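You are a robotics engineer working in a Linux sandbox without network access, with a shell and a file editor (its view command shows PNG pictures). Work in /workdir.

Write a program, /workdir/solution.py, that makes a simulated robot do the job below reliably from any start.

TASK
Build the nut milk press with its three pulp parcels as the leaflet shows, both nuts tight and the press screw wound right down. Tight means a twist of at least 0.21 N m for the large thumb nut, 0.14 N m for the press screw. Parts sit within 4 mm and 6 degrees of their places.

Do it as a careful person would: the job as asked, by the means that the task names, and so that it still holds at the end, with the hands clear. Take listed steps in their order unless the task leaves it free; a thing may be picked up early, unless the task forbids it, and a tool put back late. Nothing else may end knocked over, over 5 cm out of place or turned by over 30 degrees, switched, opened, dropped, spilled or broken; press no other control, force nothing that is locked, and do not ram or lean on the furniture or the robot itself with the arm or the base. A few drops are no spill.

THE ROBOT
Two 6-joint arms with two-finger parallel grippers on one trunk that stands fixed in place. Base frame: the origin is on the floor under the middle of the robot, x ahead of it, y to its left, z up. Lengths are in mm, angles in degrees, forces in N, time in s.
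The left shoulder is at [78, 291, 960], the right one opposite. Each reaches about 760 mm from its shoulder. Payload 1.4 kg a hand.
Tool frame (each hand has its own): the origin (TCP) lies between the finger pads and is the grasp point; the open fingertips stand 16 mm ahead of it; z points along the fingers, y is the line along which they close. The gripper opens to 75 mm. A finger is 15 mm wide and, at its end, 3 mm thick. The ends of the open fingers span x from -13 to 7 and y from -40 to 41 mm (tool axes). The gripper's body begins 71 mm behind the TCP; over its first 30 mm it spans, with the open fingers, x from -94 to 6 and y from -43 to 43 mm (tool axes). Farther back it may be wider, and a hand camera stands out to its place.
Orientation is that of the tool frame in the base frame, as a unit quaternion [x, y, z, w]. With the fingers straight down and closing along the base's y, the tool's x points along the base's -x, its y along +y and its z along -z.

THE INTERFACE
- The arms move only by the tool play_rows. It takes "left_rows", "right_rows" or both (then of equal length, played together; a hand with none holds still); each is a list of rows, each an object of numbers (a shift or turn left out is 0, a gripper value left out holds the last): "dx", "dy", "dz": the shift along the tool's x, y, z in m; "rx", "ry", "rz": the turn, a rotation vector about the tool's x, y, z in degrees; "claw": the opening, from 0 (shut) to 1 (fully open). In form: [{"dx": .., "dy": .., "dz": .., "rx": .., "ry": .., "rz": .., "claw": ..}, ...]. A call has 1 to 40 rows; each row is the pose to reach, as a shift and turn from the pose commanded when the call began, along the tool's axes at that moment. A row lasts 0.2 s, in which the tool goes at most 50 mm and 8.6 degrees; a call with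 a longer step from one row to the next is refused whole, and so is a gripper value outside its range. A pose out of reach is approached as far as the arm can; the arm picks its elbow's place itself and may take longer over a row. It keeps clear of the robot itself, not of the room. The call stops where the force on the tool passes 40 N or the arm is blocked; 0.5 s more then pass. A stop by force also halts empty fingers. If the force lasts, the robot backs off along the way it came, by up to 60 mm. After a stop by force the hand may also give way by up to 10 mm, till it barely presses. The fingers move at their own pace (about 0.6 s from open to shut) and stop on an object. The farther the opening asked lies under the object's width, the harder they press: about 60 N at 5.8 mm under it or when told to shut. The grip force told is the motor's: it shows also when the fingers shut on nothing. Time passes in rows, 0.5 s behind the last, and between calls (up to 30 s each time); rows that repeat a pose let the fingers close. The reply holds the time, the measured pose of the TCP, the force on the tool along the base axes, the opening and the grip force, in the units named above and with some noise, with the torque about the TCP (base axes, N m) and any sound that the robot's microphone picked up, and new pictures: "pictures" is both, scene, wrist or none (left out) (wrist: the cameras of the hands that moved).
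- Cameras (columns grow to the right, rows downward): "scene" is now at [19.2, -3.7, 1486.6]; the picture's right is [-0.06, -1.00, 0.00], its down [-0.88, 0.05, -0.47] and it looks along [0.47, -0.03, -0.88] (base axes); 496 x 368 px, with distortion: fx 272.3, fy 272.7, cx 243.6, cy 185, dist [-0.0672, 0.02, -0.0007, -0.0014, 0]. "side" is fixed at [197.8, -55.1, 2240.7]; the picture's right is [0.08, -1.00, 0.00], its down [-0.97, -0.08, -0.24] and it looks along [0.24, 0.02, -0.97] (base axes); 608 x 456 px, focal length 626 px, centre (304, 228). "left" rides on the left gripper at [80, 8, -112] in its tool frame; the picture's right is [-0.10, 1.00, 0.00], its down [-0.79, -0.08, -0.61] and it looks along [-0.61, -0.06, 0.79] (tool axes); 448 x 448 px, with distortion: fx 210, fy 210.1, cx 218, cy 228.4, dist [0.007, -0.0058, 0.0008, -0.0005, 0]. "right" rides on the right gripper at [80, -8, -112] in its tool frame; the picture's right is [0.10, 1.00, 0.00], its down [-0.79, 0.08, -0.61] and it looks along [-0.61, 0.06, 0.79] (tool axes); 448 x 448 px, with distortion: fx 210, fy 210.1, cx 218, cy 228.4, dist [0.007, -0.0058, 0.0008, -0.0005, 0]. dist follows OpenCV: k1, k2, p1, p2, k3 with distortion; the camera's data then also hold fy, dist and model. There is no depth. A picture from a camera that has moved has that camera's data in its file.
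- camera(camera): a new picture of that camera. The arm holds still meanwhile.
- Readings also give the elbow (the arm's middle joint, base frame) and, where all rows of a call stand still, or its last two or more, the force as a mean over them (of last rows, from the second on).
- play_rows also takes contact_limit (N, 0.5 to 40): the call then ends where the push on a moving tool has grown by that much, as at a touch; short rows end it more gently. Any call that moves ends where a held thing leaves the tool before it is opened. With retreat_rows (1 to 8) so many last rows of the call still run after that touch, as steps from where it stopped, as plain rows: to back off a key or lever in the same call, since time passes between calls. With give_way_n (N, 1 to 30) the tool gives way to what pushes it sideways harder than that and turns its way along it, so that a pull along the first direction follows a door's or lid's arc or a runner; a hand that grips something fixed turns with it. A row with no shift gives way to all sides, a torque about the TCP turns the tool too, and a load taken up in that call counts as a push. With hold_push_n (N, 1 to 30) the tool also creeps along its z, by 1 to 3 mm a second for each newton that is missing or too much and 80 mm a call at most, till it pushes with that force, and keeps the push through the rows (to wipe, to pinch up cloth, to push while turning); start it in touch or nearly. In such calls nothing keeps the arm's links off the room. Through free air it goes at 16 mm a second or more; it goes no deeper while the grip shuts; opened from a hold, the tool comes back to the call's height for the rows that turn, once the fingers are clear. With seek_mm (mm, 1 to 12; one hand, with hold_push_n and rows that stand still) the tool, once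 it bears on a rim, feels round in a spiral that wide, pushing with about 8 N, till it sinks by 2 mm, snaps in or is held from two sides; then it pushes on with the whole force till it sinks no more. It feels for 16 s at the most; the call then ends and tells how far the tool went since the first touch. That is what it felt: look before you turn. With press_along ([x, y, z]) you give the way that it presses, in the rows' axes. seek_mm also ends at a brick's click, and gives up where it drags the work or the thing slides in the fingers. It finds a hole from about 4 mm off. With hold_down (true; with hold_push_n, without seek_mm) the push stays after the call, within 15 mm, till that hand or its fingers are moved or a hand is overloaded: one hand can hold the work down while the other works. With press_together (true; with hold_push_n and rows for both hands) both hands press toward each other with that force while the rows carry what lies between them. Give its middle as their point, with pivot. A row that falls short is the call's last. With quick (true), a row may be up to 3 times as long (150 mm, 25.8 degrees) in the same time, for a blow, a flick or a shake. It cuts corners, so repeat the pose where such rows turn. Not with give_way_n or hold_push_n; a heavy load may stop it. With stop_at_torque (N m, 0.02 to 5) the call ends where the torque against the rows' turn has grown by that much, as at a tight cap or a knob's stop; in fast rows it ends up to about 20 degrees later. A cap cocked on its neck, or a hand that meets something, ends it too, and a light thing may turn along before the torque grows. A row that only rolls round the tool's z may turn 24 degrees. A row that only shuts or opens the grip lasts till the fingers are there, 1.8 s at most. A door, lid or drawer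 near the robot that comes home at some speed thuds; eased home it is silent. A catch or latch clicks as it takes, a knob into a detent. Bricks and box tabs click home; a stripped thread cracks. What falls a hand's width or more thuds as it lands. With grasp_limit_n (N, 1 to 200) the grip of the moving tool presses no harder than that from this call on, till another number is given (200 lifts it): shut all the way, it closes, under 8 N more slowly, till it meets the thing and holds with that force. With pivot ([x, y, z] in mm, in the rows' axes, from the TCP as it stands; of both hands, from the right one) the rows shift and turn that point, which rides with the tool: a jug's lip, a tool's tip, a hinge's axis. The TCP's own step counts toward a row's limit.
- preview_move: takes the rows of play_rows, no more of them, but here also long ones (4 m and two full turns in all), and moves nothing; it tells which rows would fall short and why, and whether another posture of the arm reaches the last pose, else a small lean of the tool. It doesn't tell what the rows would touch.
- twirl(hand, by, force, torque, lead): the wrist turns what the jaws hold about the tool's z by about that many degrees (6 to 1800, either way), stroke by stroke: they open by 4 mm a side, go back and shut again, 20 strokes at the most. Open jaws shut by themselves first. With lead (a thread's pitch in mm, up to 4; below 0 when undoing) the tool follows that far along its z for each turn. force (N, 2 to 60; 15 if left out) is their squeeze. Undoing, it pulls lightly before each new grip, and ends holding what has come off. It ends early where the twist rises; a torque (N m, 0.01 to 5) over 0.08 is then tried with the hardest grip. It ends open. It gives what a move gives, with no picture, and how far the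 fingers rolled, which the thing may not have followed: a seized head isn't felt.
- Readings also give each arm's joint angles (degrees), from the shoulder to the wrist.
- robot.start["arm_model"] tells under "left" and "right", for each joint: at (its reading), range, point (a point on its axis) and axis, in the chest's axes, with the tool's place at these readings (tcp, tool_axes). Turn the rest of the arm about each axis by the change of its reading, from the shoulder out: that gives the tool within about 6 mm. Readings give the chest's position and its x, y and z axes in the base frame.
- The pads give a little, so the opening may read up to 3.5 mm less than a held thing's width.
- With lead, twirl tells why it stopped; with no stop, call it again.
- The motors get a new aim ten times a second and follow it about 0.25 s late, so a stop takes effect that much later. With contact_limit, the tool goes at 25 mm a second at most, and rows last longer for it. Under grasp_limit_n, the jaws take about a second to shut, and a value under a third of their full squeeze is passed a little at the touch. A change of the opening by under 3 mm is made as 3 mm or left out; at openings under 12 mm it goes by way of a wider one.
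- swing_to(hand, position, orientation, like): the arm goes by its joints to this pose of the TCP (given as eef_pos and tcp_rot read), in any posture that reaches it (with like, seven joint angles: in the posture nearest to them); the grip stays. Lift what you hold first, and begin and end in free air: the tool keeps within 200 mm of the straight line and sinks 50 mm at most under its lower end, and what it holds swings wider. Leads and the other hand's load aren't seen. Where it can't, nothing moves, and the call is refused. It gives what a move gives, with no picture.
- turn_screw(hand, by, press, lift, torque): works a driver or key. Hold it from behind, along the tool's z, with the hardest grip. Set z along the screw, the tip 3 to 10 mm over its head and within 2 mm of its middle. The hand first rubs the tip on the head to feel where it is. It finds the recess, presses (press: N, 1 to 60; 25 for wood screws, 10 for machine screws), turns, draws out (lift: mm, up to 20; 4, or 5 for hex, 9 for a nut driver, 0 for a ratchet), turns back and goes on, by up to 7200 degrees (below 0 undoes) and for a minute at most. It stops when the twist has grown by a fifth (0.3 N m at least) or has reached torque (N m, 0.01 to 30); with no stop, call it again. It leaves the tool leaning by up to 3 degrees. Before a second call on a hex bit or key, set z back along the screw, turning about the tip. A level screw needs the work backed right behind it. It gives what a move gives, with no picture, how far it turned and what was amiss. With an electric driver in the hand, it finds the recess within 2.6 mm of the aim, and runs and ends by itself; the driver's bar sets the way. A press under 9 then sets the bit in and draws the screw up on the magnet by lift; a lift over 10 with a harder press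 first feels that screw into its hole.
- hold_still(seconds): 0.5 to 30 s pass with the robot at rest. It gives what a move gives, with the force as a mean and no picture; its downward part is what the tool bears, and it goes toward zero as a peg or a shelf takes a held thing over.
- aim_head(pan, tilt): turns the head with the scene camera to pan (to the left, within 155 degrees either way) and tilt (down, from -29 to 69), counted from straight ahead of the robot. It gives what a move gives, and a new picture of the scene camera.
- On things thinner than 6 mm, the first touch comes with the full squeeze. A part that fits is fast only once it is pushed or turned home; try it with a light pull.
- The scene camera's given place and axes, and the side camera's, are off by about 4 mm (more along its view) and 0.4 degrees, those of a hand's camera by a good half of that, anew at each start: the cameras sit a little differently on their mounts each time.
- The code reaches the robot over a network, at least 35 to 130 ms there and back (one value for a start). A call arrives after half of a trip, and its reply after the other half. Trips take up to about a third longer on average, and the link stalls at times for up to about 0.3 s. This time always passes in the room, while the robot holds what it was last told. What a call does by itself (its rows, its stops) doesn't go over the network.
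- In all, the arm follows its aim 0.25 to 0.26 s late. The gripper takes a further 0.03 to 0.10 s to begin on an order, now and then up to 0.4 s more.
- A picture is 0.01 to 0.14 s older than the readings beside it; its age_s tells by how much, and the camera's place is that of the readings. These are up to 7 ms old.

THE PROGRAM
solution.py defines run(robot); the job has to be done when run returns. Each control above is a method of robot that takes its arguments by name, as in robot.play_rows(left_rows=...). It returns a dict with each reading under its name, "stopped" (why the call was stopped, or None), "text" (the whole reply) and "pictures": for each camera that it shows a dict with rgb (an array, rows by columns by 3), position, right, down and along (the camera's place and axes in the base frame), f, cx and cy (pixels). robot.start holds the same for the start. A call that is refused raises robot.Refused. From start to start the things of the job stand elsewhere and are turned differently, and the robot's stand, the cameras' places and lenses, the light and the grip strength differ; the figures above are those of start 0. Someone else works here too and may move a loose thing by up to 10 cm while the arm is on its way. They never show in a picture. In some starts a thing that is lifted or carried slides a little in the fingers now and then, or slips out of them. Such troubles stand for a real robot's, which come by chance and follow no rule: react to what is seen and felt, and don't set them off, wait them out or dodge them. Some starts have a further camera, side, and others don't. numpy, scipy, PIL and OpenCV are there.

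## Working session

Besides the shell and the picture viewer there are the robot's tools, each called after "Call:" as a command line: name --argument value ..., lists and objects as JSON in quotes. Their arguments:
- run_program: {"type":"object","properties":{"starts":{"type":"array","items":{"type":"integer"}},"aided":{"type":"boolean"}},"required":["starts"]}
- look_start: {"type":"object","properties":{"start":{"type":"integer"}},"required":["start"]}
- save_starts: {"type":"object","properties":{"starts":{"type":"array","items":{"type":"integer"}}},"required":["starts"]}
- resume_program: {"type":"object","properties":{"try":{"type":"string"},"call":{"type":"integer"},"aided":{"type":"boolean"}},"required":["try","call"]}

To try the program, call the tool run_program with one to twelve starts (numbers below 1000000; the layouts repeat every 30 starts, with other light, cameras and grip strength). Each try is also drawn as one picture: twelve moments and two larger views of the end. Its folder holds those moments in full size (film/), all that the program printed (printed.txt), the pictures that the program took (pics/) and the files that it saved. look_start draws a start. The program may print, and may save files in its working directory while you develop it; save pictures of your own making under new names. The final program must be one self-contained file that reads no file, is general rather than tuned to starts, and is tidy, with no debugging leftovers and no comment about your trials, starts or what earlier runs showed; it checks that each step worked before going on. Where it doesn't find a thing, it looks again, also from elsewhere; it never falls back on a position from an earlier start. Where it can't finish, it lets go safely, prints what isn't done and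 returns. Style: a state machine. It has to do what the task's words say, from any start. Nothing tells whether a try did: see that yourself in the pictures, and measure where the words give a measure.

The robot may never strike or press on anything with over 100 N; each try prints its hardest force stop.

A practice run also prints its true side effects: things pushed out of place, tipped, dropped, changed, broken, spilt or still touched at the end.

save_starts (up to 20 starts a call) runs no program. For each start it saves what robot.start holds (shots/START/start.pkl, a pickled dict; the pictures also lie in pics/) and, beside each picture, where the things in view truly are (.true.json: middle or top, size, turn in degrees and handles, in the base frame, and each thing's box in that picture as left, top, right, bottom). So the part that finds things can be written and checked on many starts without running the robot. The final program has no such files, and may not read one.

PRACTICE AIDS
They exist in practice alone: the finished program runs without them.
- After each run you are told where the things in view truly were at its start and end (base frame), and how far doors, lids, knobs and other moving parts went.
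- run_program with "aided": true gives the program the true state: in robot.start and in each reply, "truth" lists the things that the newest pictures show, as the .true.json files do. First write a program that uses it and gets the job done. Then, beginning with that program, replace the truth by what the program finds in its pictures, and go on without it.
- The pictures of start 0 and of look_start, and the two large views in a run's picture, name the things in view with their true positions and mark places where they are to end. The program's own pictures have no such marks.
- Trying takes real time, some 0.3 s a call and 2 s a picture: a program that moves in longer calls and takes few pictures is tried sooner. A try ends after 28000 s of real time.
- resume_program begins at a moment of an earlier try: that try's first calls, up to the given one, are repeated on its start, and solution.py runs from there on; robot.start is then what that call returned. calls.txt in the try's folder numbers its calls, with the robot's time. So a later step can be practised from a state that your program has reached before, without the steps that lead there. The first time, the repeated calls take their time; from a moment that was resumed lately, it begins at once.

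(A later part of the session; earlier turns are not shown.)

```bash
cd /workdir; wc -l src/*.py; cat src/h_skills.py
```

```text
   107 src/a_geometry.py
    69 src/b_kinematics.py
   221 src/c_shapes.py
   150 src/d_view.py
   173 src/d_wfind.py
   236 src/e_world.py
   278 src/f_arm.py
   240 src/g_plan.py
   408 src/h_skills.py
   262 src/i_haul.py
    85 src/i_litter.py
   450 src/j_job.py
  2679 total


# ------------------------------------------------------------------ looking, picking and placing

HOVER = 40.0
SMALL = ('collar', 'nut', 'screw')      # these would fall off if let go on top of their stud or hole
SURVEY = [(230, -8, 985, 0, 0), (440, -30, 1030, 22, 0), (260, -40, 985, 0, 20),
          (440, 0, 1030, 22, -15), (230, 35, 985, 0, -20), (440, 32, 1030, 22, 15)]


def note(*words):
    print(*words, flush=True)


def about(arm, T, roll):
    """The upright pose at T's place that is turned clockwise by roll from the arm's heading."""
    return flat(*T[:3, 3], bearing(T[:3, 3] - arm.root) - roll)


def upright(thing):
    """The level pose that is nearest to a thing's, at the height where it is gripped."""
    hold = PARTS[thing.kind].holds[0]
    point = flat(0, hold.y, (hold.low + hold.high) / 2)
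    return flat(*(thing.T @ point)[:3, 3], yaw_of(thing.T)) @ inv(point)


class Hands:
    """What the two arms can do with the things in the world."""

    def __init__(self, robot):
        self.robot, self.world = robot, World()
        self.left, self.right = self.arms = [Arm(robot, self.world, name) for name in ('left', 'right')]
        self.left.both = self.right.both = self.arms
        self.drag = 10.0               # the force that it takes to slide the base
        self.errand = None             # the arm that was last sent somewhere, and the pose it was sent to

    def go(self, arm, goal, opening):
        """Takes an arm round the things on the table to the joint angles goal."""
        if arm.adrift:
            self.back_off(arm)
        if arm.adrift or within_limits(arm.q, 5):
            with suppress(self.robot.Refused):
                arm.jump(arm.q)
        width = max(arm.opening, opening or 0)
        corners = route(arm, Obstacles(self.world), goal, width)
        if not corners:
            self.back_off(arm, width)
            corners = route(arm, Obstacles(self.world), goal, width)
        if not corners:
            raise Trouble(f'no way for the {arm.name} arm')
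        arm.follow(arm.pace(corners), opening, free=True)

    def park(self, arm):
        rest = inverse(arm.root, arm.station(230, 75, 1030, 10))
        if np.abs(arm.q - rest).max() > 6:
            self.go(arm, rest, 75)

    def travel(self, arm, T, opening=None):
        self.errand, goal = (arm, T), arm.solve(T)
        if goal is None:
            raise Trouble(f'out of the {arm.name} arm\'s reach')
        self.park(self.right if arm is self.left else self.left)
        self.go(arm, goal, opening)

    def back_off(self, arm, width=0):
        """Takes the hand up until it is clear, drawing it in where the arm is too short for that."""
        obstacles = Obstacles(self.world)
        for _ in range(10):
            if obstacles.allow(arm, arm.q, max(arm.opening, width), ROOMY, arm.held):
                break
            try:
                goals = arm.line(arm.reachable(raised(arm.pose, 24)), 0.3)
            except Trouble:
                goals = arm.pace([arm.q, np.clip(arm.q - (0, 3, 0, 0, 0, 0), JOINT_LOW + 2, JOINT_HIGH - 2)], 0.3)
            arm.follow(goals)

    def head_view(self, pan=12):
        for arm in self.arms:
            self.park(arm)
        return View(self.robot.aim_head(pan=pan, tilt=55)['pictures']['scene'])

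    def overview(self, pan=12, also=()):
        """Checks with the head's camera where the loose things lie, and looks for those that are missing."""
        view = self.head_view(pan)
        unsure = [thing for thing in self.world.known if not (thing.fitted or thing.askew or thing.kind in ('base', 'holder'))] + list(also)
        self.world.search(view, True, unsure)
        for thing in unsure:
            thing.lost &= not self.world.vacant(thing.kind, thing.T)

    def scan(self, arm, turn=0):
        """Looks over the arm's side of the table; this also calibrates the arm."""
        views, obstacles = [], Obstacles(self.world)
        for reach, heading, height, tilt, roll in SURVEY:
            q = inverse(arm.root, arm.station(reach, heading + turn, height, tilt, roll))
            if obstacles.allow(arm, q, 75, ROOMY):
                self.travel(arm, arm.true_pose(q), 75)
                views.append(arm.view())
        if not arm.calibrated:
            arm.find_mount(views)
        for view in views:
            self.world.search(arm.take_in(view))

    def look_over(self, spot, turn):
        """Takes pictures of a spot from two sides."""
        arm, obstacles, views = min(self.arms, key=lambda arm: np.linalg.norm(spot - arm.root)), Obstacles(self.world), []
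        for roll in (turn - 45, turn + 45):
            poses = (tool(spot, bearing(spot - arm.root), tilt, roll) @ flat(0, 0, -back) for back in (130, 180, 240, 300) for tilt in (10, 25, 40, 0, 55))
            T = next((T for T in poses if (q := arm.solve(T, 2)) is not None and obstacles.allow(arm, q, 75, ROOMY)), None)
            if T is not None:
                self.travel(arm, T, 75)
                views.append(arm.look())
        return views

    def spots_to_search(self, thing):
        """Where a lost thing was last, and then where the head's camera shows something like it."""
        yield thing.T[:3, 3]
        chart = Chart(self.head_view(), self.world.table)
        for _, T in chart.strangers(thing.kind, 0, self.world.table, self.world)[:3] if chart.usable else ():
            yield T[:3, 3]

    def locate(self, thing, turn, least):
        """Looks for a part that may lie anyhow. It stays lost unless a fit has at least this merit."""
        thing.lost, merit, T = True, least, None
        for spot in self.spots_to_search(thing):
            found = find_fallen(self.world, self.look_over(spot, turn), thing, spot)
            merit, T = max([(merit, T)] + found, key=lambda fit: fit[0])
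            trace('   sought', thing.kind, 'call', self.robot.calls, spot, *[x for m, U in sorted(found, key=lambda fit: -fit[0])[:1] for x in (m, U[:3, 3], tilt_of(U))])
            if merit > 0.25:
                break
        if T is not None and not (thing.fitted and gap(T, thing.T)[0] < 8):
            thing.fitted = False
            self.world.put(thing, T, LOOSE / 2)
            if not thing.askew:
                self.world.move(thing, levelled(T, flat(0, 0, TABLE)), 2)

    def confirm(self, arm, thing):
        """Makes sure from close by that the thing is where it is believed to be, unless another one hides it."""
        self.world.doubt([thing], LYING * [1.5, 1.5, 1, 1, 1, 1.0 * bool(thing.shape.period)])
        view = arm.look()
        before, quality = thing.T, thing.quality
        self.world.search(view, doubted=[] if thing.askew else [thing])
        trace('   confirm', thing.kind, quality, thing.lost, gap(before, thing.T)[0])
        if thing.lost and quality is not None:
            match, _, T = self.world.best_fit(view, thing, [thing.T], LYING * [5, 5, 0.5, 1, 1, 3])
            trace('   refit', match, gap(before, T)[0])
            if match > max(0.7, quality + 0.03):
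                self.world.found(thing.kind, T, [thing], 4)
        thing.lost &= quality is not None and quality < 0.57
        if thing.lost or gap(before, thing.T)[0] > 15:
            raise Trouble(f'the {thing.kind} has been moved')
        if thing.T is not before:
            arm.look()

    def widest(self, arm, thing, grasp, T):
        """The widest opening, up to the grasp's own, at which the fingers are clear of the other things at the pose T."""
        obstacles, least = Obstacles(self.world, [thing]), grasp.hold.width + 10
        return next((width for width in np.arange(grasp.opening, least, -3) if obstacles.allow(arm, arm.q, width, T=T)), least)

    def pick(self, arm, thing, grasp, start):
        """Takes a thing up from the table."""
        self.world.put(thing, start, LOOSE / 2 if thing.askew else LYING * 1.5)
        self.travel(arm, raised(start @ grasp.T, HOVER), grasp.opening)
        thing.fallen = True
        self.confirm(arm, thing)
        self.take(arm, thing, grasp, thing.T @ grasp.T)
        thing.fallen = False

    def take(self, arm, thing, grasp, target):
        """Goes down from above to the pose target, grips the thing and lifts it."""
        above, opening = raised(target, grasp.hold.high - grasp.hold.low + 6), self.widest(arm, thing, grasp, target)
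        arm.follow(arm.line(above), opening, free=True)
        arm.trim(above, 2.5)
        arm.follow(arm.line(target, 0.15))
        arm.trim(target, 1.5)
        trace('   at grasp', untwist(inv(target) @ arm.pose))
        if arm.pose[2, 3] - target[2, 3] > grasp.hold.high - grasp.hold.low - 2:
            raise Trouble(f'the fingers do not get down beside the {thing.kind}')
        arm.relax()
        arm.grip(0, grasp_limit_n=PARTS[thing.kind].squeeze)
        trace('   closed', arm.opening, arm.squeeze)
        if abs(arm.opening - grasp.hold.width + 1) > 5:
            arm.grip(opening)
            raise Trouble(f'the jaws missed the {thing.kind}')
        T = inv(arm.pose) @ thing.T
        T = twist(np.r_[0, 0, 0, -untwist(T @ grasp.T)[3:] * (1, 0, bool(thing.shape.period))]) @ T
        T[1, 3] -= apply(T, np.array([grasp.hold.x, grasp.hold.y, (grasp.hold.low + grasp.hold.high) / 2]))[1]
        self.world.put(thing, T, [1.0, 1.0, 0.8, 1, 1, 1], arm)
        arm.held, arm.grasp = thing, grasp
        arm.follow(arm.line(arm.reachable(raised(arm.pose, HOVER))))
        if thing.fitted:
            thing.fitted = False
            self.back_off(arm)
        self.inspect(arm)
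        trace('   lifted', thing.quality, untwist(inv(T) @ thing.T), 'z', thing.place[2, 3] - TABLE)

    def inspect(self, arm, shift=0.0):
        """Takes a picture at rest. The held thing may have slid in the fingers, and the press by about shift on the table."""
        arm.relax()
        view, held, base = arm.view(), arm.held, self.world.base
        if held:
            self.world.doubt([held], (0.5, 0.1, 0.5, 0.15, 0.6, 0.15), np.eye(4))
        for doubt in (shift, 6, 15):
            self.world.doubt(self.world.press, LYING * [doubt, doubt, 1, 1, 1, doubt / 4])
            arm.take_in(view)
            if not shift or (base.quality or 0) > 0.7:
                break
        if shift and (base.quality or 0) < 0.55:
            raise Trouble('the base is not where it was')
        if held:
            self.follow_slide(arm, view)
        return view

    def follow_slide(self, arm, view):
        """Fits the held thing afresh, slid or turned in the fingers, and takes that pose if it is clearly closer."""
        thing = arm.held
        kept = self.world.best_fit(view, thing, [thing.place], np.full(6, 0.3))
        slides = [(0, 0, 0), (0, 7, 0), (5, 7, 0), (-5, 7, 0), (0, -5, 0), (0, 0, 10), (0, 0, -10)]
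        slides += [(0, 0, side * turn) for side in (-1, 1) for turn in (20, 28, 36, 44) if kept[0] < 0.55]
        starts = [arm.pose @ pose(rot('y', turn), (x, 0, z + 8)) @ flat(0, 0, -8) @ thing.T for x, z, turn in slides]
        _, closeness, T = fit = self.world.best_fit(view, thing, starts, (2.5, 2.5, 2.5, 2, 2, 1))
        trace('     held', *kept[:2], *fit[:2], untwist(inv(arm.pose) @ fit[2] @ inv(thing.T)))
        sunk = T[2, 3] < kept[2][2, 3] - 2
        if closeness > kept[1] + (0.07 if sunk else 0.13):
            self.world.put(thing, inv(arm.pose) @ T, (1.5, 1.5, 1.5, 1.5, 1.5, 1), arm)
            arm.take_in(view)

    def release(self, arm, rise, ground):
        """Lets the held thing go onto the level surface that passes through the pose ground."""
        thing, grasp = arm.held, arm.grasp
        opening = self.widest(arm, thing, grasp, arm.pose)
        self.world.put(thing, levelled(thing.place, ground), np.full(6, 1.2))
        arm.held = None
        arm.relax()
        arm.grip(opening)
        arm.follow(arm.line(arm.reachable(raised(arm.pose, 12)), 0.2))
        arm.follow(arm.line(arm.reachable(raised(arm.pose, rise - 12))), grasp.opening)

    def put(self, arm, target):
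        """Sets the held thing down on the table: level if the arm can manage that, else with the hand as for gripping it."""
        thing = arm.held

        def over(height):
            poses = [arm.reachable(raised(target @ inv(thing.T), z)) for z in (height, 0, HOVER)]
            if all(arm.solve(T) is not None for T in poses):
                return poses[0]
            T = raised(target @ arm.grasp.T, height)
            sag = height + target[2, 3] - apply(T @ thing.T, thing.shape.corners)[:, 2].min()
            return arm.reachable(raised(T, max(sag, 0) * (height > 0)))

        self.travel(arm, over(HOVER))
        self.inspect(arm)
        arm.follow(arm.line(over(6)), free=True)
        arm.follow(arm.line(over(-6), 0.15))
        trace('   put', untwist(inv(target) @ thing.place))
        self.release(arm, HOVER, target)
        arm.look()
        self.world.put(thing, levelled(thing.T, target), LYING * 1.5)

    def motions(self, arm):
        """How the held thing's origin and heading change with one degree of each joint."""
        _, points, axes = chain(arm.root, arm.q)
        return np.vstack([np.radians(np.cross(axes, arm.held.place[:3, 3] - points)).T, axes[:, 2]])

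    def align(self, arm, target, tolerance):
        """Trims the wrist until lowering the shoulder alone would land the held thing on the target; tells what is left."""
        oblong = arm.held.shape.period >= 180
        joints = [1, 3, 4, 5] if oblong else [1, 3, 4]
        for _ in range(8):
            place, J, change = arm.held.place, self.motions(arm), np.zeros(6)
            miss = np.r_[target[:3, 3] - place[:3, 3], wrap(yaw_of(target) - yaw_of(place))]
            change[joints] = np.linalg.solve(J[:len(joints), joints], miss[:len(joints)])
            change[1] = 0
            wrist = J @ change
            left = np.hypot(*wrist[:2]) + abs(np.radians(wrist[3])) * arm.held.shape.size[0] / 2 * oblong
            if left < tolerance:
                break
            arm.pulse(change)
        trace('     align', left)
        return left

    def land(self, arm, target, tolerance, depth, draw):
        """Lowers the held thing through the pose target() and on by depth, drawing it in half way; tells how deep it got."""
        thing = arm.held
        arm.follow(arm.line(raised(target() @ inv(thing.T), 5), 0.25), free=True)
        for _ in range(2):
            self.inspect(arm, 0.5)
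            trace('   hover', thing.quality, self.world.base.quality, untwist(inv(target()) @ thing.place))
            if self.align(arm, target(), tolerance) > 3:
                return -np.inf
        J, height = self.motions(arm), thing.place[2, 3] - target()[2, 3]
        down, inward = np.eye(6)[1] / -J[2, 1], np.eye(6)[3] / np.hypot(*J[:2, 3])
        path = [(share * (height + depth / 2), 0) for share in (0.15, 0.4, 0.7, 1)]
        path += [(height + depth / 2, share * draw) for share in (0.3, 0.7, 1, 1) if draw]
        path += [(height + share * depth, draw) for share in (0.75, 1)]
        arm.follow([arm.q + down * sunk + inward * drawn for sunk, drawn in path])
        trace('   lowered', untwist(inv(target()) @ thing.place))
        self.inspect(arm, 0.5)
        half = thing.shape.corners.max(0) * (1, 1, 0)
        heights = apply(inv(target()) @ thing.place, np.clip(thing.shape.corners, -half, half))[:, 2]
        trace('   seen', thing.quality, untwist(inv(target()) @ thing.place), 'proud', heights.max())
        return -heights.max()

    def thread(self, arm, seat, lip, room, tolerance, draw):
        """Gets the held thing past an edge lip above the pose seat(), with room to sink in; aims a little aside when it catches."""
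        small = arm.held.kind in SMALL
        for attempt in range(12 if small else 9):
            spread = 0.7 * np.sqrt(attempt) if small else 0.45 * np.sqrt(max(0, attempt - 1))
            needed = min(0.75 * room, 4.2) - 0.1 * attempt if small else min(0.4 * room, 3)
            aside = rot('z', 137 * attempt)[:, 0] * spread + (0, 0, lip)
            if self.land(arm, lambda: shifted(seat(), aside), tolerance, min(room, 8) + 3.5, draw) > needed or room < 2:
                return
        raise Trouble(f'the {arm.held.kind} does not go in')

    def roll_of(self, arm, thing):
        """How far the hand that is round a threaded part is turned clockwise from the arm's heading."""
        return wrap(bearing(thing.T[:3, 3] - arm.root) - yaw_of(arm.pose @ inv(GRASPS[thing.kind][0].T)))

    def turn(self, arm, thing, end, sink=0.0, speed=1.0, **options):
        """Rolls the hand round a threaded part's axis up to the angle end; tells whether a rising twist stopped it."""
        start = self.roll_of(arm, thing)
        poses = [about(arm, raised(thing.T, -sink * share), start + (end - start) * share) @ GRASPS[thing.kind][0].T
                 for share in np.linspace(0, 1, int(abs(end - start) / 10) + 2)]
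        goals = [arm.solve(arm.reachable(T)) for T in poses]
        if any(q is None for q in goals):
            raise Trouble(f'the {arm.name} arm can\'t turn the {thing.kind} there')
        try:
            arm.follow(arm.pace([arm.q] + goals, speed), **options)
        except Trouble:
            if 'torque' not in (arm.reply['stopped'] or ''):
                raise
        trace('     turned', start, self.roll_of(arm, thing), bool(arm.reply['stopped']), 'lag', arm.aim - arm.q, arm.reply['left_force'], arm.reply['left_wrist_torque'], arm.opening, arm.squeeze)
        return bool(arm.reply['stopped'])

    def pull(self, steps, tolerated):
        """Takes the base by a post and draws it on, planning anew as it goes, for as long as that post serves."""
        arm, base, post = self.left, self.world.base, steps[0][0]
        style = choose_post_grip(self.world, arm, post, first_leg(steps))

        def grip():
            return post_grip(arm, post_at(base.T, post), *style)

        def standoff(T):
            back, obstacles = -rot('z', bearing(T[:3, 2]))[:, 0], Obstacles(self.world)
            poses = [shifted(T, back * far + (0, 0, up)) for far, up in ((50, 10), (50, 22), (35, 40), (25, 60), (0, 115))]
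            poses = [U for U in poses if arm.solve(U, 1) is not None] or poses[-1:]
            return next((U for U in poses[:-1] if obstacles.allow(arm, arm.solve(U), 56, ROOMY)), poses[-1])

        self.travel(arm, standoff(grip()), 56)
        self.world.doubt(self.world.press, LYING * [2, 2, 1, 1, 1, 1])
        arm.look()
        if (base.quality or 0) < 0.4:
            raise Trouble('the base is not where it was')
        arm.follow(arm.line(shifted(grip(), grip()[:3, 2] * (4, 4, 0)), 0.3), free=True)
        arm.relax()
        arm.grip(0, grasp_limit_n=45)
        trace('   post', post, *style, base.quality, arm.opening)
        site = Site(self.world, arm)
        for _ in range(30 * (8 < arm.opening < 18)):
            if not self.tug(post, site.next_shift(steps), style):
                break
            site = Site(self.world, arm)
            steps = site.clear_part(site.plan(post), tolerated)
            if not steps or steps[0][0] != post:
                break
        arm.grip(56)
        arm.follow(arm.line(standoff(arm.pose)))
        self.overview(also=[] if (base.quality or 0) > 0.5 else [base])

    def tug(self, post, shift, style):
        """Draws the held post a short way, leaning into the base's friction; tells whether the grip is still good."""
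        arm, base = self.left, self.world.base
        start, way = planar(arm.pose)[0], shift / abs(shift)
        goals = [arm.solve(post_grip(arm, start + shift * share, *style)) for share in (0, 0.1, 0.3, 0.5, 0.7, 0.9, 1, 1)]
        if any(q is None for q in goals) or not Obstacles(self.world, self.world.press).allow(arm, goals[-1], 14):
            return False
        force = np.array([way.real, way.imag, 0]) * self.drag
        arm.send([aim + arm.push(force, q) for aim, q in zip(arm.lead(goals)[0], goals)])
        tipped = arm.pose[2, 3] - TABLE - style[0]
        arm.relax(rows=2)
        arm.relax()
        before = post_at(base.T, post)
        guess = dragged(base.T, POSTS[post], planar(arm.pose)[0] - start)[-1]
        self.world.move(base, guess, 5)
        arm.look()
        moved, slip = (post_at(base.T, post) - before) / way, post_at(base.T, post) - planar(arm.pose)[0]
        trace('     tug', self.drag, np.round(shift), np.round(moved), 'up', tipped, 'slip', np.round(slip), base.quality, untwist(inv(guess) @ base.T)[[0, 1, 5]], base.T[:2, 3], yaw_of(base.T))
        self.drag = np.clip(self.drag + np.clip(0.12 * (abs(shift) - moved.real), -3, 3), 2, 16)
        outward = (slip * np.exp(-1j * np.radians(bearing(arm.pose[:2, 2])))).real
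        return tipped < 12 and outward < 7 and abs(slip) < 16 and (base.quality or 0) > 0.4

    def draw_in(self, thing, arm, hook, shift):
        """Lays the shut fingers behind a far part and draws it along the table."""
        local = inv(thing.T) @ hook
        self.back_off(arm)
        arm.grip(0, grasp_limit_n=20)
        self.travel(arm, raised(hook, 30))
        self.confirm(arm, thing)
        hook = arm.reachable(thing.T @ local)
        arm.follow(arm.line(hook, 0.2))
        trace('   hooked', thing.T[:2, 3], yaw_of(thing.T), arm.pose[:3, 3] - hook[:3, 3], arm.q, 'tip', apply(local, np.array([-3, 0, 14.0])), 180 - tilt_of(hook))
        goals = [arm.q] * 4 + arm.line(shifted(hook, shift), 0.2)
        force = shift / np.linalg.norm(shift) * 2 - (0, 0, 3.5)
        arm.send([aim + arm.push(force, q) for aim, q in zip(arm.lead(goals)[0], goals)])
        trace('   drawn', shift, arm.pose[:3, 3] - hook[:3, 3])
        arm.relax()
        arm.follow(arm.line(arm.reachable(raised(arm.pose, 35))))
        self.overview()
        trace('   now at', thing.lost, thing.T[:2, 3], yaw_of(thing.T))
```

```bash
cd /workdir; cat src/j_job.py
```

```text
# ------------------------------------------------------------------ the job

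def leaning(kind, angle):
    """Tips a part about its lower edge on the side of negative y; about the opposite edge for an angle below zero."""
    edge = flat(0, -np.sign(angle) * SHAPES[kind].corners[:, 1].max())
    return edge @ pose(rot('x', angle), 0) @ inv(edge)


class Step:
    """A step of the leaflet: the part, its seat on the base, and the edges (height, tolerance) it has to pass."""

    def __init__(self, kind, x, y, z, edges, clear=0.0, lean=0.0, beyond=0.0, draw=0.0, thread=0.0, torque=0.0):
        self.kind, self.seat = kind, flat(x, y, z)
        self.clear = clear                         # it is first brought so much farther from the plinth
        self.lean, self.beyond = lean, beyond      # it goes in near edge first, aimed so far beyond its seat,
        self.draw = draw                           # and is drawn so far toward the robot, up against its guide
        self.thread, self.torque = thread, torque  # it is wound down by so much, and tightened till the wrist reads this twist
        self.edges = [(height - z, tolerance) for height, tolerance in edges]
        self.rise = self.edges[0][0] + 18
        self.thing, self.fits, self.heights = None, 0, []

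    def seats(self, arm, base):
        """The poses in which the part may be let go."""
        if self.thread:
            return [about(arm, base @ self.seat, -STROKE / 2)]
        away = np.sign(base[0, 1])
        T = base @ self.seat @ flat(0, away * self.beyond) @ leaning(self.kind, away * self.lean)
        return [T] if self.kind == 'pan' else turns(self.kind, T)

    def suits(self, grasp):
        """A threaded part is held upright, and the pan so that the camera sees past it."""
        blind = self.kind == 'pan' and (grasp.T @ camera_mount(1))[1, 3] > 20
        return grasp.hold.final and not blind and not (self.thread and grasp.tilt)


STROKE = 180.0
OVER_POSTS = [(STUD_Z, 1.2), (SHOULDER_Z, 0.4)]
ON_STUDS = [(STUD_Z, 0.4)]
GUIDED = ('cup', 'sieve', 'pan')        # these may get caught on the rim or pins round their seat
PLAIN = ('parcel', 'block')             # these show too few edges for a lean to be seen


def leaflet():
    return [Step('cup', 0, RING_Y, 14, [(19.4, 0.6)], clear=16, lean=7, beyond=4.5, draw=8),
            Step('sieve', 0, RING_Y, 38, [(50, 0.5)], clear=8),
            Step('pan', 0, POST_Y, 68, [(74, 0.6)], lean=4, beyond=4, draw=7),
            Step('short rack', 0, POST_Y, 72, [(77, 0.6)], lean=10, beyond=3, draw=5),
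            Step('parcel', 0, POST_Y, 82, [(83, 0.6)], lean=10, beyond=2.8),
            Step('rack', 0, POST_Y, 98, OVER_POSTS),
            Step('parcel', 0, POST_Y, 106, [(107, 0.6)]),
            Step('rack', 0, POST_Y, 122, OVER_POSTS),
            Step('parcel', 0, POST_Y, 130, [(131, 0.6)]),
            Step('board', 0, POST_Y, 146, OVER_POSTS),
            Step('block', 0, POST_Y, 157.5, [(162, 0.5)]),
            Step('bar', 0, POST_Y, 178, ON_STUDS),
            Step('collar', -POST_X, POST_Y, 192, ON_STUDS),
            Step('collar', POST_X, POST_Y, 192, ON_STUDS),
            Step('nut', -POST_X, POST_Y, 200, ON_STUDS, thread=7, torque=0.55),
            Step('nut', POST_X, POST_Y, 200, ON_STUDS, thread=7, torque=0.55),
            Step('screw', 0, POST_Y, 173.5, [(192, 0.4)], thread=12, torque=0.48)]


class Job(Hands):
    """The state machine: each state is a method that returns the next one."""

    def __init__(self, robot):
        super().__init__(robot)
        self.steps, self.done = leaflet(), 0
        self.tries = self.troubles = self.moves = self.pulls = 0
        self.aimed_at = self.haul = None

    @property
    def step(self):
        return self.steps[self.done]

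    def seat(self):
        """Where the held part is to go, by the newest sight of the base."""
        return self.world.base.T @ self.aimed_at

    def run(self, state):
        while state:
            trace(state)
            try:
                state = state()
            except (Trouble, self.robot.Refused) as trouble:
                note('Trouble:', trouble)
                self.troubles += 1
                state = self.recover
            self.tries += 1
            if state and (self.troubles > 9 or self.tries > 90):
                state = self.give_up

    def wake(self):
        for arm in self.arms:
            arm.jump(inverse(arm.root, arm.station(230, arm.q[0] * arm.side, 1030, 10)))
        return self.survey

    def survey(self):
        self.overview()
        self.scan(self.right, 14)
        self.scan(self.left)
        self.world.trim_table()
        return self.search

    def loose(self, kind):
        return [thing for thing in self.world.known if thing.kind == kind and not thing.fitted]

    def final_grasps(self, step, base, obstacles):
        """The grasps with which the left arm can set the step's part on the base, as {grasp: (cost, seat)}."""
        grasps, rise = filter(step.suits, GRASPS[step.kind]), 21 if step.thread else step.rise
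        return options(self.left, obstacles, grasps, step.seats(self.left, base), rise, snug=True)

    def shift(self, thing, wanted, kept=()):
        """Moves a part to a free spot, or at least draws it nearer."""
        if thing.kind in RESTS and tilt_of(thing.place) > 45:
            move = choose_righting(self.world, self.arms, thing)
        else:
            move = choose_move(self.world, self.arms, thing, wanted, kept)
        if move:
            cost, arm, grasp, start, end = move
            trace('   shift', thing.kind, arm.name, cost, 'tilt', grasp.tilt, grasp.hold.x, grasp.hold.y, thing.place[:2, 3], yaw_of(thing.place), end[:2, 3], yaw_of(end))
            if not thing.arm:
                self.pick(arm, thing, grasp, start)
            self.put(arm, end)
        return bool(move)

    def later_grasps(self, kind, base):
        """The grasps that will serve for such a part when its turn comes."""
        empty = Obstacles(self.world, self.world.things, [(self.world.base.shape, base)])
        return self.final_grasps([step for step in self.steps if step.kind == kind][-1], base, empty)

    def set_aside(self, things, sweep, base):
        """Moves one of these things off the outlines of the sweep."""
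        for thing in sorted(things, key=lambda thing: -np.linalg.norm(thing.T[:3, 3] - self.left.root)):
            if thing.kind not in ('screw', 'holder') and self.shift(thing, self.later_grasps(thing.kind, base), sweep):
                return True
        return False

    def draw_nearer(self, thing):
        """Drags a part that no hand can take, or first clears the way for that."""
        if takeable(self.arms, Obstacles(self.world, [thing]), thing.kind, thing.T):
            return False
        drag = choose_drag(self.world, self.arms, thing)
        if drag:
            arm, hook, shift, poses, blocking = drag
            if not self.set_aside(blocking, [thing.shape.footprint(T) for T in poses], self.world.base.T):
                self.draw_in(thing, arm, hook, shift)
        return bool(drag)

    def place_base(self):
        site, base = Site(self.world, self.left), self.world.base
        if not self.haul or any(thing.kind == 'holder' for thing in site.in_the_way(self.haul)):
            self.haul = site.plan(toll=3 * max(0, self.pulls - 4))
        steps = self.haul
        trace('   base', base.T[:2, 3], yaw_of(base.T), site.reach, np.abs([post_at(base.T, post) - site.root for post in (0, 1)]))
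        if not steps:
            return self.fetch
        things = list(site.in_the_way(steps))
        trace('   plan', ''.join(str(post) for post, _ in steps), steps[-1][1][:2, 3], yaw_of(steps[-1][1]), [thing.kind for thing in things])
        margin = Shape().box(0, 244, 200, 0, 1)
        if not (self.set_aside(things, [margin.footprint(T) for _, T in steps], steps[-1][1]) or any(map(self.draw_nearer, things))):
            tolerated = next(things[:n] for n in range(len(things) + 1) if site.clear_part(steps, things[:n]))
            self.haul, self.pulls = None, self.pulls + 1
            self.pull(site.clear_part(steps, tolerated), tolerated)
        return self.place_base

    def choose_grasp(self, things, lean=0):
        """The grasps that serve for the step, and the cheapest way to take one of these things: cost, thing, grasp, pose."""
        step, arm = self.step, self.left
        finals = self.final_grasps(step, self.world.base.T, Obstacles(self.world, [thing for thing in things if thing.fitted]))
        if not finals:
            raise Trouble(f'no grasp for setting the {step.kind} in')
        plans = []
        for thing in things:
            starts = turns(step.kind, upright(thing) @ leaning(step.kind, lean))
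            plans += [(cost + finals[grasp][0] - grasp.cost, thing, grasp, start) for grasp, (cost, start) in
                      options(arm, Obstacles(self.world, [thing]), finals, starts, HOVER, thing.fitted).items()]
        plan = min(plans, key=lambda plan: plan[0], default=None)
        if plan:
            self.aimed_at = inv(self.world.base.T) @ finals[plan[2]][1]
        return finals, plan

    def fetch(self):
        """Gets the next part into the left hand."""
        step, things = self.step, self.loose(self.step.kind)
        if step.thing and step.thing.fitted:
            return self.wind if step.thread else self.revisit
        if not things:
            return self.search
        finals, plan = self.choose_grasp(things)
        best = min(cost for cost, _ in finals.values())
        trace('   fetch', step.kind, 'best', best, 'plan', plan and plan[0])
        if not plan or plan[0] > best + 20 + 20 * self.moves:
            self.moves += 1
            things.sort(key=lambda thing: np.linalg.norm(thing.T[:3, 3] - self.left.root))
            if any(self.shift(thing, finals) for thing in things):
                return self.fetch
        if not plan:
            if any(map(self.draw_nearer, things)):
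                return self.fetch
            raise Trouble(f'no way to take the {step.kind}')
        trace('   take', 'tilt', plan[2].tilt, plan[2].hold.x, plan[2].hold.y, plan[3][:2, 3], yaw_of(plan[3]))
        self.pick(self.left, *plan[1:])
        return self.fit

    def revisit(self, anyway=False):
        """Has another look at a part that was left on the press, and takes it up again unless it sits after all."""
        thing, arm = self.step.thing, self.left
        plan = next(filter(None, (self.choose_grasp([thing], lean)[1] for lean in (0, 4, -4, 7, -7, 10, -10))), None)
        if not plan:
            self.travel(arm, raised(about(arm, self.world.base.T @ self.step.seat, 25 * (self.troubles % 3 - 1)) @ tool((0, 0, 0), 0, 15), 110), 75)
            if self.sits(3.8):
                return self.advance
            raise Trouble(f'no way to take the {thing.kind} off the press')
        grasp, start = plan[2:]
        thing.T = thing.T @ flat(0, 0, 0, yaw_of(start) - yaw_of(thing.T))
        hold = inv(upright(thing)) @ start @ grasp.T
        self.travel(arm, raised(start @ grasp.T, HOVER), grasp.opening)
        if self.sits(3.5) and not anyway:
            return self.advance
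        self.take(arm, thing, grasp, upright(thing) @ hold)
        return self.fit

    def step_back(self):
        """The part underneath may be why this one doesn't fit: sets this one aside, and that one in afresh."""
        self.shift(self.left.held, {})
        self.done -= 1
        return self.revisit(anyway=True)

    def fit(self):
        """Sets the held part on the press."""
        step, arm, thing = self.step, self.left, self.left.held
        step.fits += 1
        if step.fits == 3 and self.done and self.steps[self.done - 1].draw:
            return self.step_back
        self.travel(arm, arm.reachable(shifted(self.seat() @ inv(thing.T), self.world.base.T[:3, :3] @ (0, -step.clear, step.rise))))
        self.inspect(arm, 4)
        for lip, tolerance in step.edges:
            self.thread(arm, self.seat, lip, lip - step.thread, tolerance, step.draw)
        if lip - step.thread > 8:
            arm.follow(arm.line(raised(self.seat() @ inv(thing.T), -5), 0.2))
            self.inspect(arm, 0.5)
            trace('   down', untwist(inv(self.seat()) @ thing.place))
        step.thing, thing.fitted = thing, True
        if step.thread:
            self.centre(thing.place[2, 3] - 1)
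            arm.held, step.heights = None, []
            self.let_go()
            return self.wind
        self.release(arm, HOVER, self.world.base.T @ step.seat)
        return self.check

    def sits(self, slack=3.2):
        """Whether the step's part lies in its place. It is fitted to a new picture lying flat, and also tipped and raised."""
        thing, view = self.step.thing, self.inspect(self.left, 1)
        seat, (length, _, tall) = raised(self.world.base.T @ self.step.seat, 0.5), thing.shape.size
        tips, lying = thing.kind in GUIDED, levelled(thing.T, seat)
        fit = self.world.best_fit(view, thing, [lying, pose(lying[:3, :3], seat[:3, 3])], (3, 3, 0.05, 0.02, 0.02, 3))
        trace('   lies', *fit[:2], (inv(seat) @ fit[2])[:2, 3], 'let go', (inv(seat) @ thing.T)[:3, 3])
        if thing.kind not in PLAIN:
            leans = [(0, 0)] + [(side * 8, 0) for side in (-1, 1) if tips] + [(0, side * min(8, 450 / length)) for side in (-1, 1)]
            starts = [lying @ flat(0, 0, tall + rise) @ twist(np.array([0, 0, 0, *lean, 0.0])) @ flat(0, 0, -tall)
                      for lean in leans for rise in (0, 5)]
            free = self.world.best_fit(view, thing, starts + [thing.T] * tips, (3, 3, 3, 4 if tips else 0.05, 4, 3))
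            sunk = free[2][2, 3] < seat[2, 3] - 1.5
            if free[1] > fit[1] + (0.2 if sunk else 0.05 if tips else 0.1):
                fit = free
            trace('   free', *free[:2], (inv(seat) @ free[2])[:3, 3], tilt_of(free[2]), fit is free)
        let_go, found = inv(seat) @ thing.T, inv(seat) @ fit[2]
        self.adopt(fit)
        turn = wrap(yaw_of(found), thing.shape.period) if thing.shape.period >= 180 else 0
        aside = min(np.hypot(*found[:2, 3]), np.hypot(*(3 * found + let_go)[:2, 3]) / 4)
        if aside > slack + 0.6 * (thing.kind == 'block') or abs(found[2, 3]) > 3 or abs(turn) > 4 or tips and tilt_of(found) > max(2.6, 180 / length):
            return False
        self.world.put(thing, levelled(thing.T, seat), (1, 1, 0.5, 0.2, 0.2, 1))
        return True

    def adopt(self, fit):
        """Takes a fit for the pose of the step's part. After a poor one the part counts as lost."""
        quality, _, T = fit
        if quality < 0.55:
            self.step.thing.lost, self.step.thing.fallen = True, self.troubles > 0
            raise Trouble(f'the {self.step.kind} is not seen on the press')
        self.world.put(self.step.thing, T, (1, 1, 0.7, 0.3, 0.3, 1))

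    def height(self):
        """Sees how far above its seat the threaded part is."""
        thing, view = self.step.thing, self.inspect(self.left, 1)
        seat = self.world.base.T @ self.step.seat
        starts = [flat(*seat[:2, 3], thing.T[2, 3] + rise, yaw) for rise in (-4, 0, 4) for yaw in range(0, int(thing.shape.period) or 1, 15)]
        fit = self.world.best_fit(view, thing, starts, (0.8, 0.8, 3, 0.8, 0.8, 8))
        trace('   lies', *fit[:2], (inv(seat) @ fit[2])[:3, 3])
        self.adopt(fit)
        self.centre(thing.T[2, 3])
        return thing.T[2, 3] - seat[2, 3]

    def centre(self, height):
        """Takes the threaded part to be upright on its axis, at this height."""
        thing = self.step.thing
        self.world.put(thing, flat(*(self.world.base.T @ self.step.seat)[:2, 3], height, yaw_of(thing.place)), (0.5, 0.5, 1.5, 1, 1, 3))

    def regrip(self, roll, squeeze):
        """Takes the threaded part with the hand turned by roll; tells how far above its seat it is."""
        arm, thing = self.left, self.step.thing
        grasp = GRASPS[thing.kind][0]
        if gap(arm.pose, thing.T @ grasp.T)[0] < 12:
            self.turn(arm, thing, roll, free=True)
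        else:
            self.travel(arm, arm.reachable(raised(about(arm, thing.T, roll) @ grasp.T, 24)), grasp.opening + 4)
            self.inspect(arm, 4)
            arm.follow(arm.line(about(arm, thing.T, roll) @ grasp.T, 0.15), free=True)
        height = self.height()
        arm.trim(about(arm, thing.T, roll) @ grasp.T, 1.5)
        arm.relax()
        arm.grip(0, grasp_limit_n=squeeze)
        if abs(arm.opening - grasp.hold.width - 1) > 6:
            raise Trouble(f'the jaws missed the {thing.kind}')
        return height

    def let_go(self):
        self.left.relax()
        self.left.grip(GRASPS[self.step.kind][0].opening + 4)

    def twist_felt(self):
        return self.left.reply['left_wrist_torque'][2]

    def wind(self):
        """Gives the threaded part half a turn with a light grip."""
        heights = self.step.heights
        heights.append(self.regrip(-STROKE / 2, 15))
        binds = self.turn(self.left, self.step.thing, STROKE / 2, 1.5, stop_at_torque=0.15) or self.twist_felt() > 0.27
        stalled = len(heights) > 4 and heights[-1] > heights[-5] - 0.8
        self.let_go()
        if heights[-1] < 3.5:
            return self.tighten if binds or stalled else self.wind
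        return self.unwind if stalled else self.wind

    def unwind(self):
        """Turns a part back that has made no headway, so that its thread may catch afresh."""
        self.regrip(STROKE / 2, 30)
        self.turn(self.left, self.step.thing, -STROKE / 2, -1)
        self.let_go()
        self.step.heights = []
        return self.wind

    def tighten(self):
        """Turns on in short steps with a hard grip till the wrist feels the twist."""
        step, arm = self.step, self.left
        self.regrip(-60, 60)
        for end in range(-54, 80, 6):
            self.turn(arm, step.thing, end, 0.0, 0.4)
            if self.twist_felt() > step.torque:
                self.let_go()
                arm.follow(arm.line(arm.reachable(raised(arm.pose, 30))))
                return self.check
        self.let_go()
        return self.tighten

    def check(self):
        """Goes on if the part that was let go sits in its place; else it is fetched again."""
        if not (self.height() < 4.5 if self.step.thread else self.sits()):
            raise Trouble(f'the {self.step.kind} does not sit')
        return self.advance

    def advance(self):
        note(f'Step {self.done + 1} done: {self.step.kind}')
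        self.done += 1
        self.tries = self.troubles = self.moves = 0
        self.left.shunned, self.right.shunned = [], []
        return self.fetch if self.done < len(self.steps) else self.finish

    def finish(self):
        self.back_off(self.left)
        for arm in self.arms:
            self.park(arm)
        note('The press is built.')

    def search(self):
        """Looks for what is missing, with the head and then with the hands' cameras from further places."""
        looks = [lambda: self.overview(), lambda: self.overview(-18), lambda: self.overview(40), lambda: self.scan(self.left, -16),
                 lambda: self.scan(self.right), lambda: self.scan(self.left, 16), lambda: self.scan(self.right, 32)]
        for look in looks:
            if any(self.world.missing(kind) for kind in LOOKS if kind != 'holder'):
                look()
        trace('   missing', [kind for kind in LOOKS if self.world.missing(kind)])
        if self.world.missing('holder') and not self.world.missing('screw'):
            self.world.add('holder', self.world.of_kind('screw')[0].T, 1)
        for thing in self.world.things:
            thing.lost &= not thing.fitted
            thing.fallen = thing.lost and thing.kind in PARTS
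            if thing.fallen and self.troubles < 3:
                raise Trouble(f'the {thing.kind} does not lie on the table')
        if self.world.missing('base') or not (self.loose(self.step.kind) or self.step.thing and self.step.thing.fitted):
            raise Trouble(f'the {"base" if self.world.missing("base") else self.step.kind} is nowhere to be seen')
        return self.fetch if self.done else self.place_base

    def write_off(self, arm):
        """Notes that the held thing has fallen: onto its seat if it was over that, else to somewhere on the table."""
        thing, place, seat = arm.held, arm.held.place, self.world.base.T @ self.step.seat
        arm.held, thing.fitted = None, thing.kind == self.step.kind and np.linalg.norm(place[:2, 3] - seat[:2, 3]) < 25
        self.world.put(thing, flat(*place[:2, 3], seat[2, 3] if thing.fitted else TABLE, yaw_of(place)), LYING)
        thing.lost = thing.fallen = not thing.fitted
        if thing.fitted:
            self.step.thing = thing

    def clear_hands(self):
        """Takes the hands clear and sets down what they still hold."""
        for arm in self.arms:
            arm.relax(rows=2)
            if arm.held and abs(arm.opening - arm.grasp.hold.width + 1) > 5:
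                self.write_off(arm)
            if not arm.held and arm.squeeze > 3:
                arm.grip(arm.opening + 16)
            self.back_off(arm)
            if arm.held:
                arm.held.fitted = False
                if not self.shift(arm.held, {}):
                    raise Trouble(f'no place to set the {arm.held.kind} down')

    def recover(self):
        if self.errand:
            self.errand[0].shunned.append(self.errand[1])
        self.haul = self.errand = None
        unsure = [base for base in self.world.of_kind('base') if (base.quality or 1) < 0.55]
        self.clear_hands()
        if self.done == len(self.steps):
            return self.finish
        if any(thing.fallen for thing in self.world.things):
            return self.salvage
        self.overview(also=unsure)
        return self.search if all(arm.calibrated for arm in self.arms) else self.survey

    def salvage(self):
        """Finds out how a fallen part lies, and moves it unless it stands level on the table."""
        thing = next(thing for thing in self.world.things if thing.fallen)
        thing.fallen = False
        self.locate(thing, 20 * (self.troubles % 3 - 1), 0.15 if self.troubles < 2 else 0.1)
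        if not thing.lost and thing.askew:
            thing.fallen = self.shift(thing, self.later_grasps(thing.kind, self.world.base.T))
        self.errand = None
        return self.recover

    def give_up(self):
        with suppress(Trouble, self.robot.Refused):
            self.clear_hands()
            for arm in self.arms:
                self.park(arm)
        note('Not done:', ', '.join(step.kind for step in self.steps[self.done:]) or 'taking the hands back')
```

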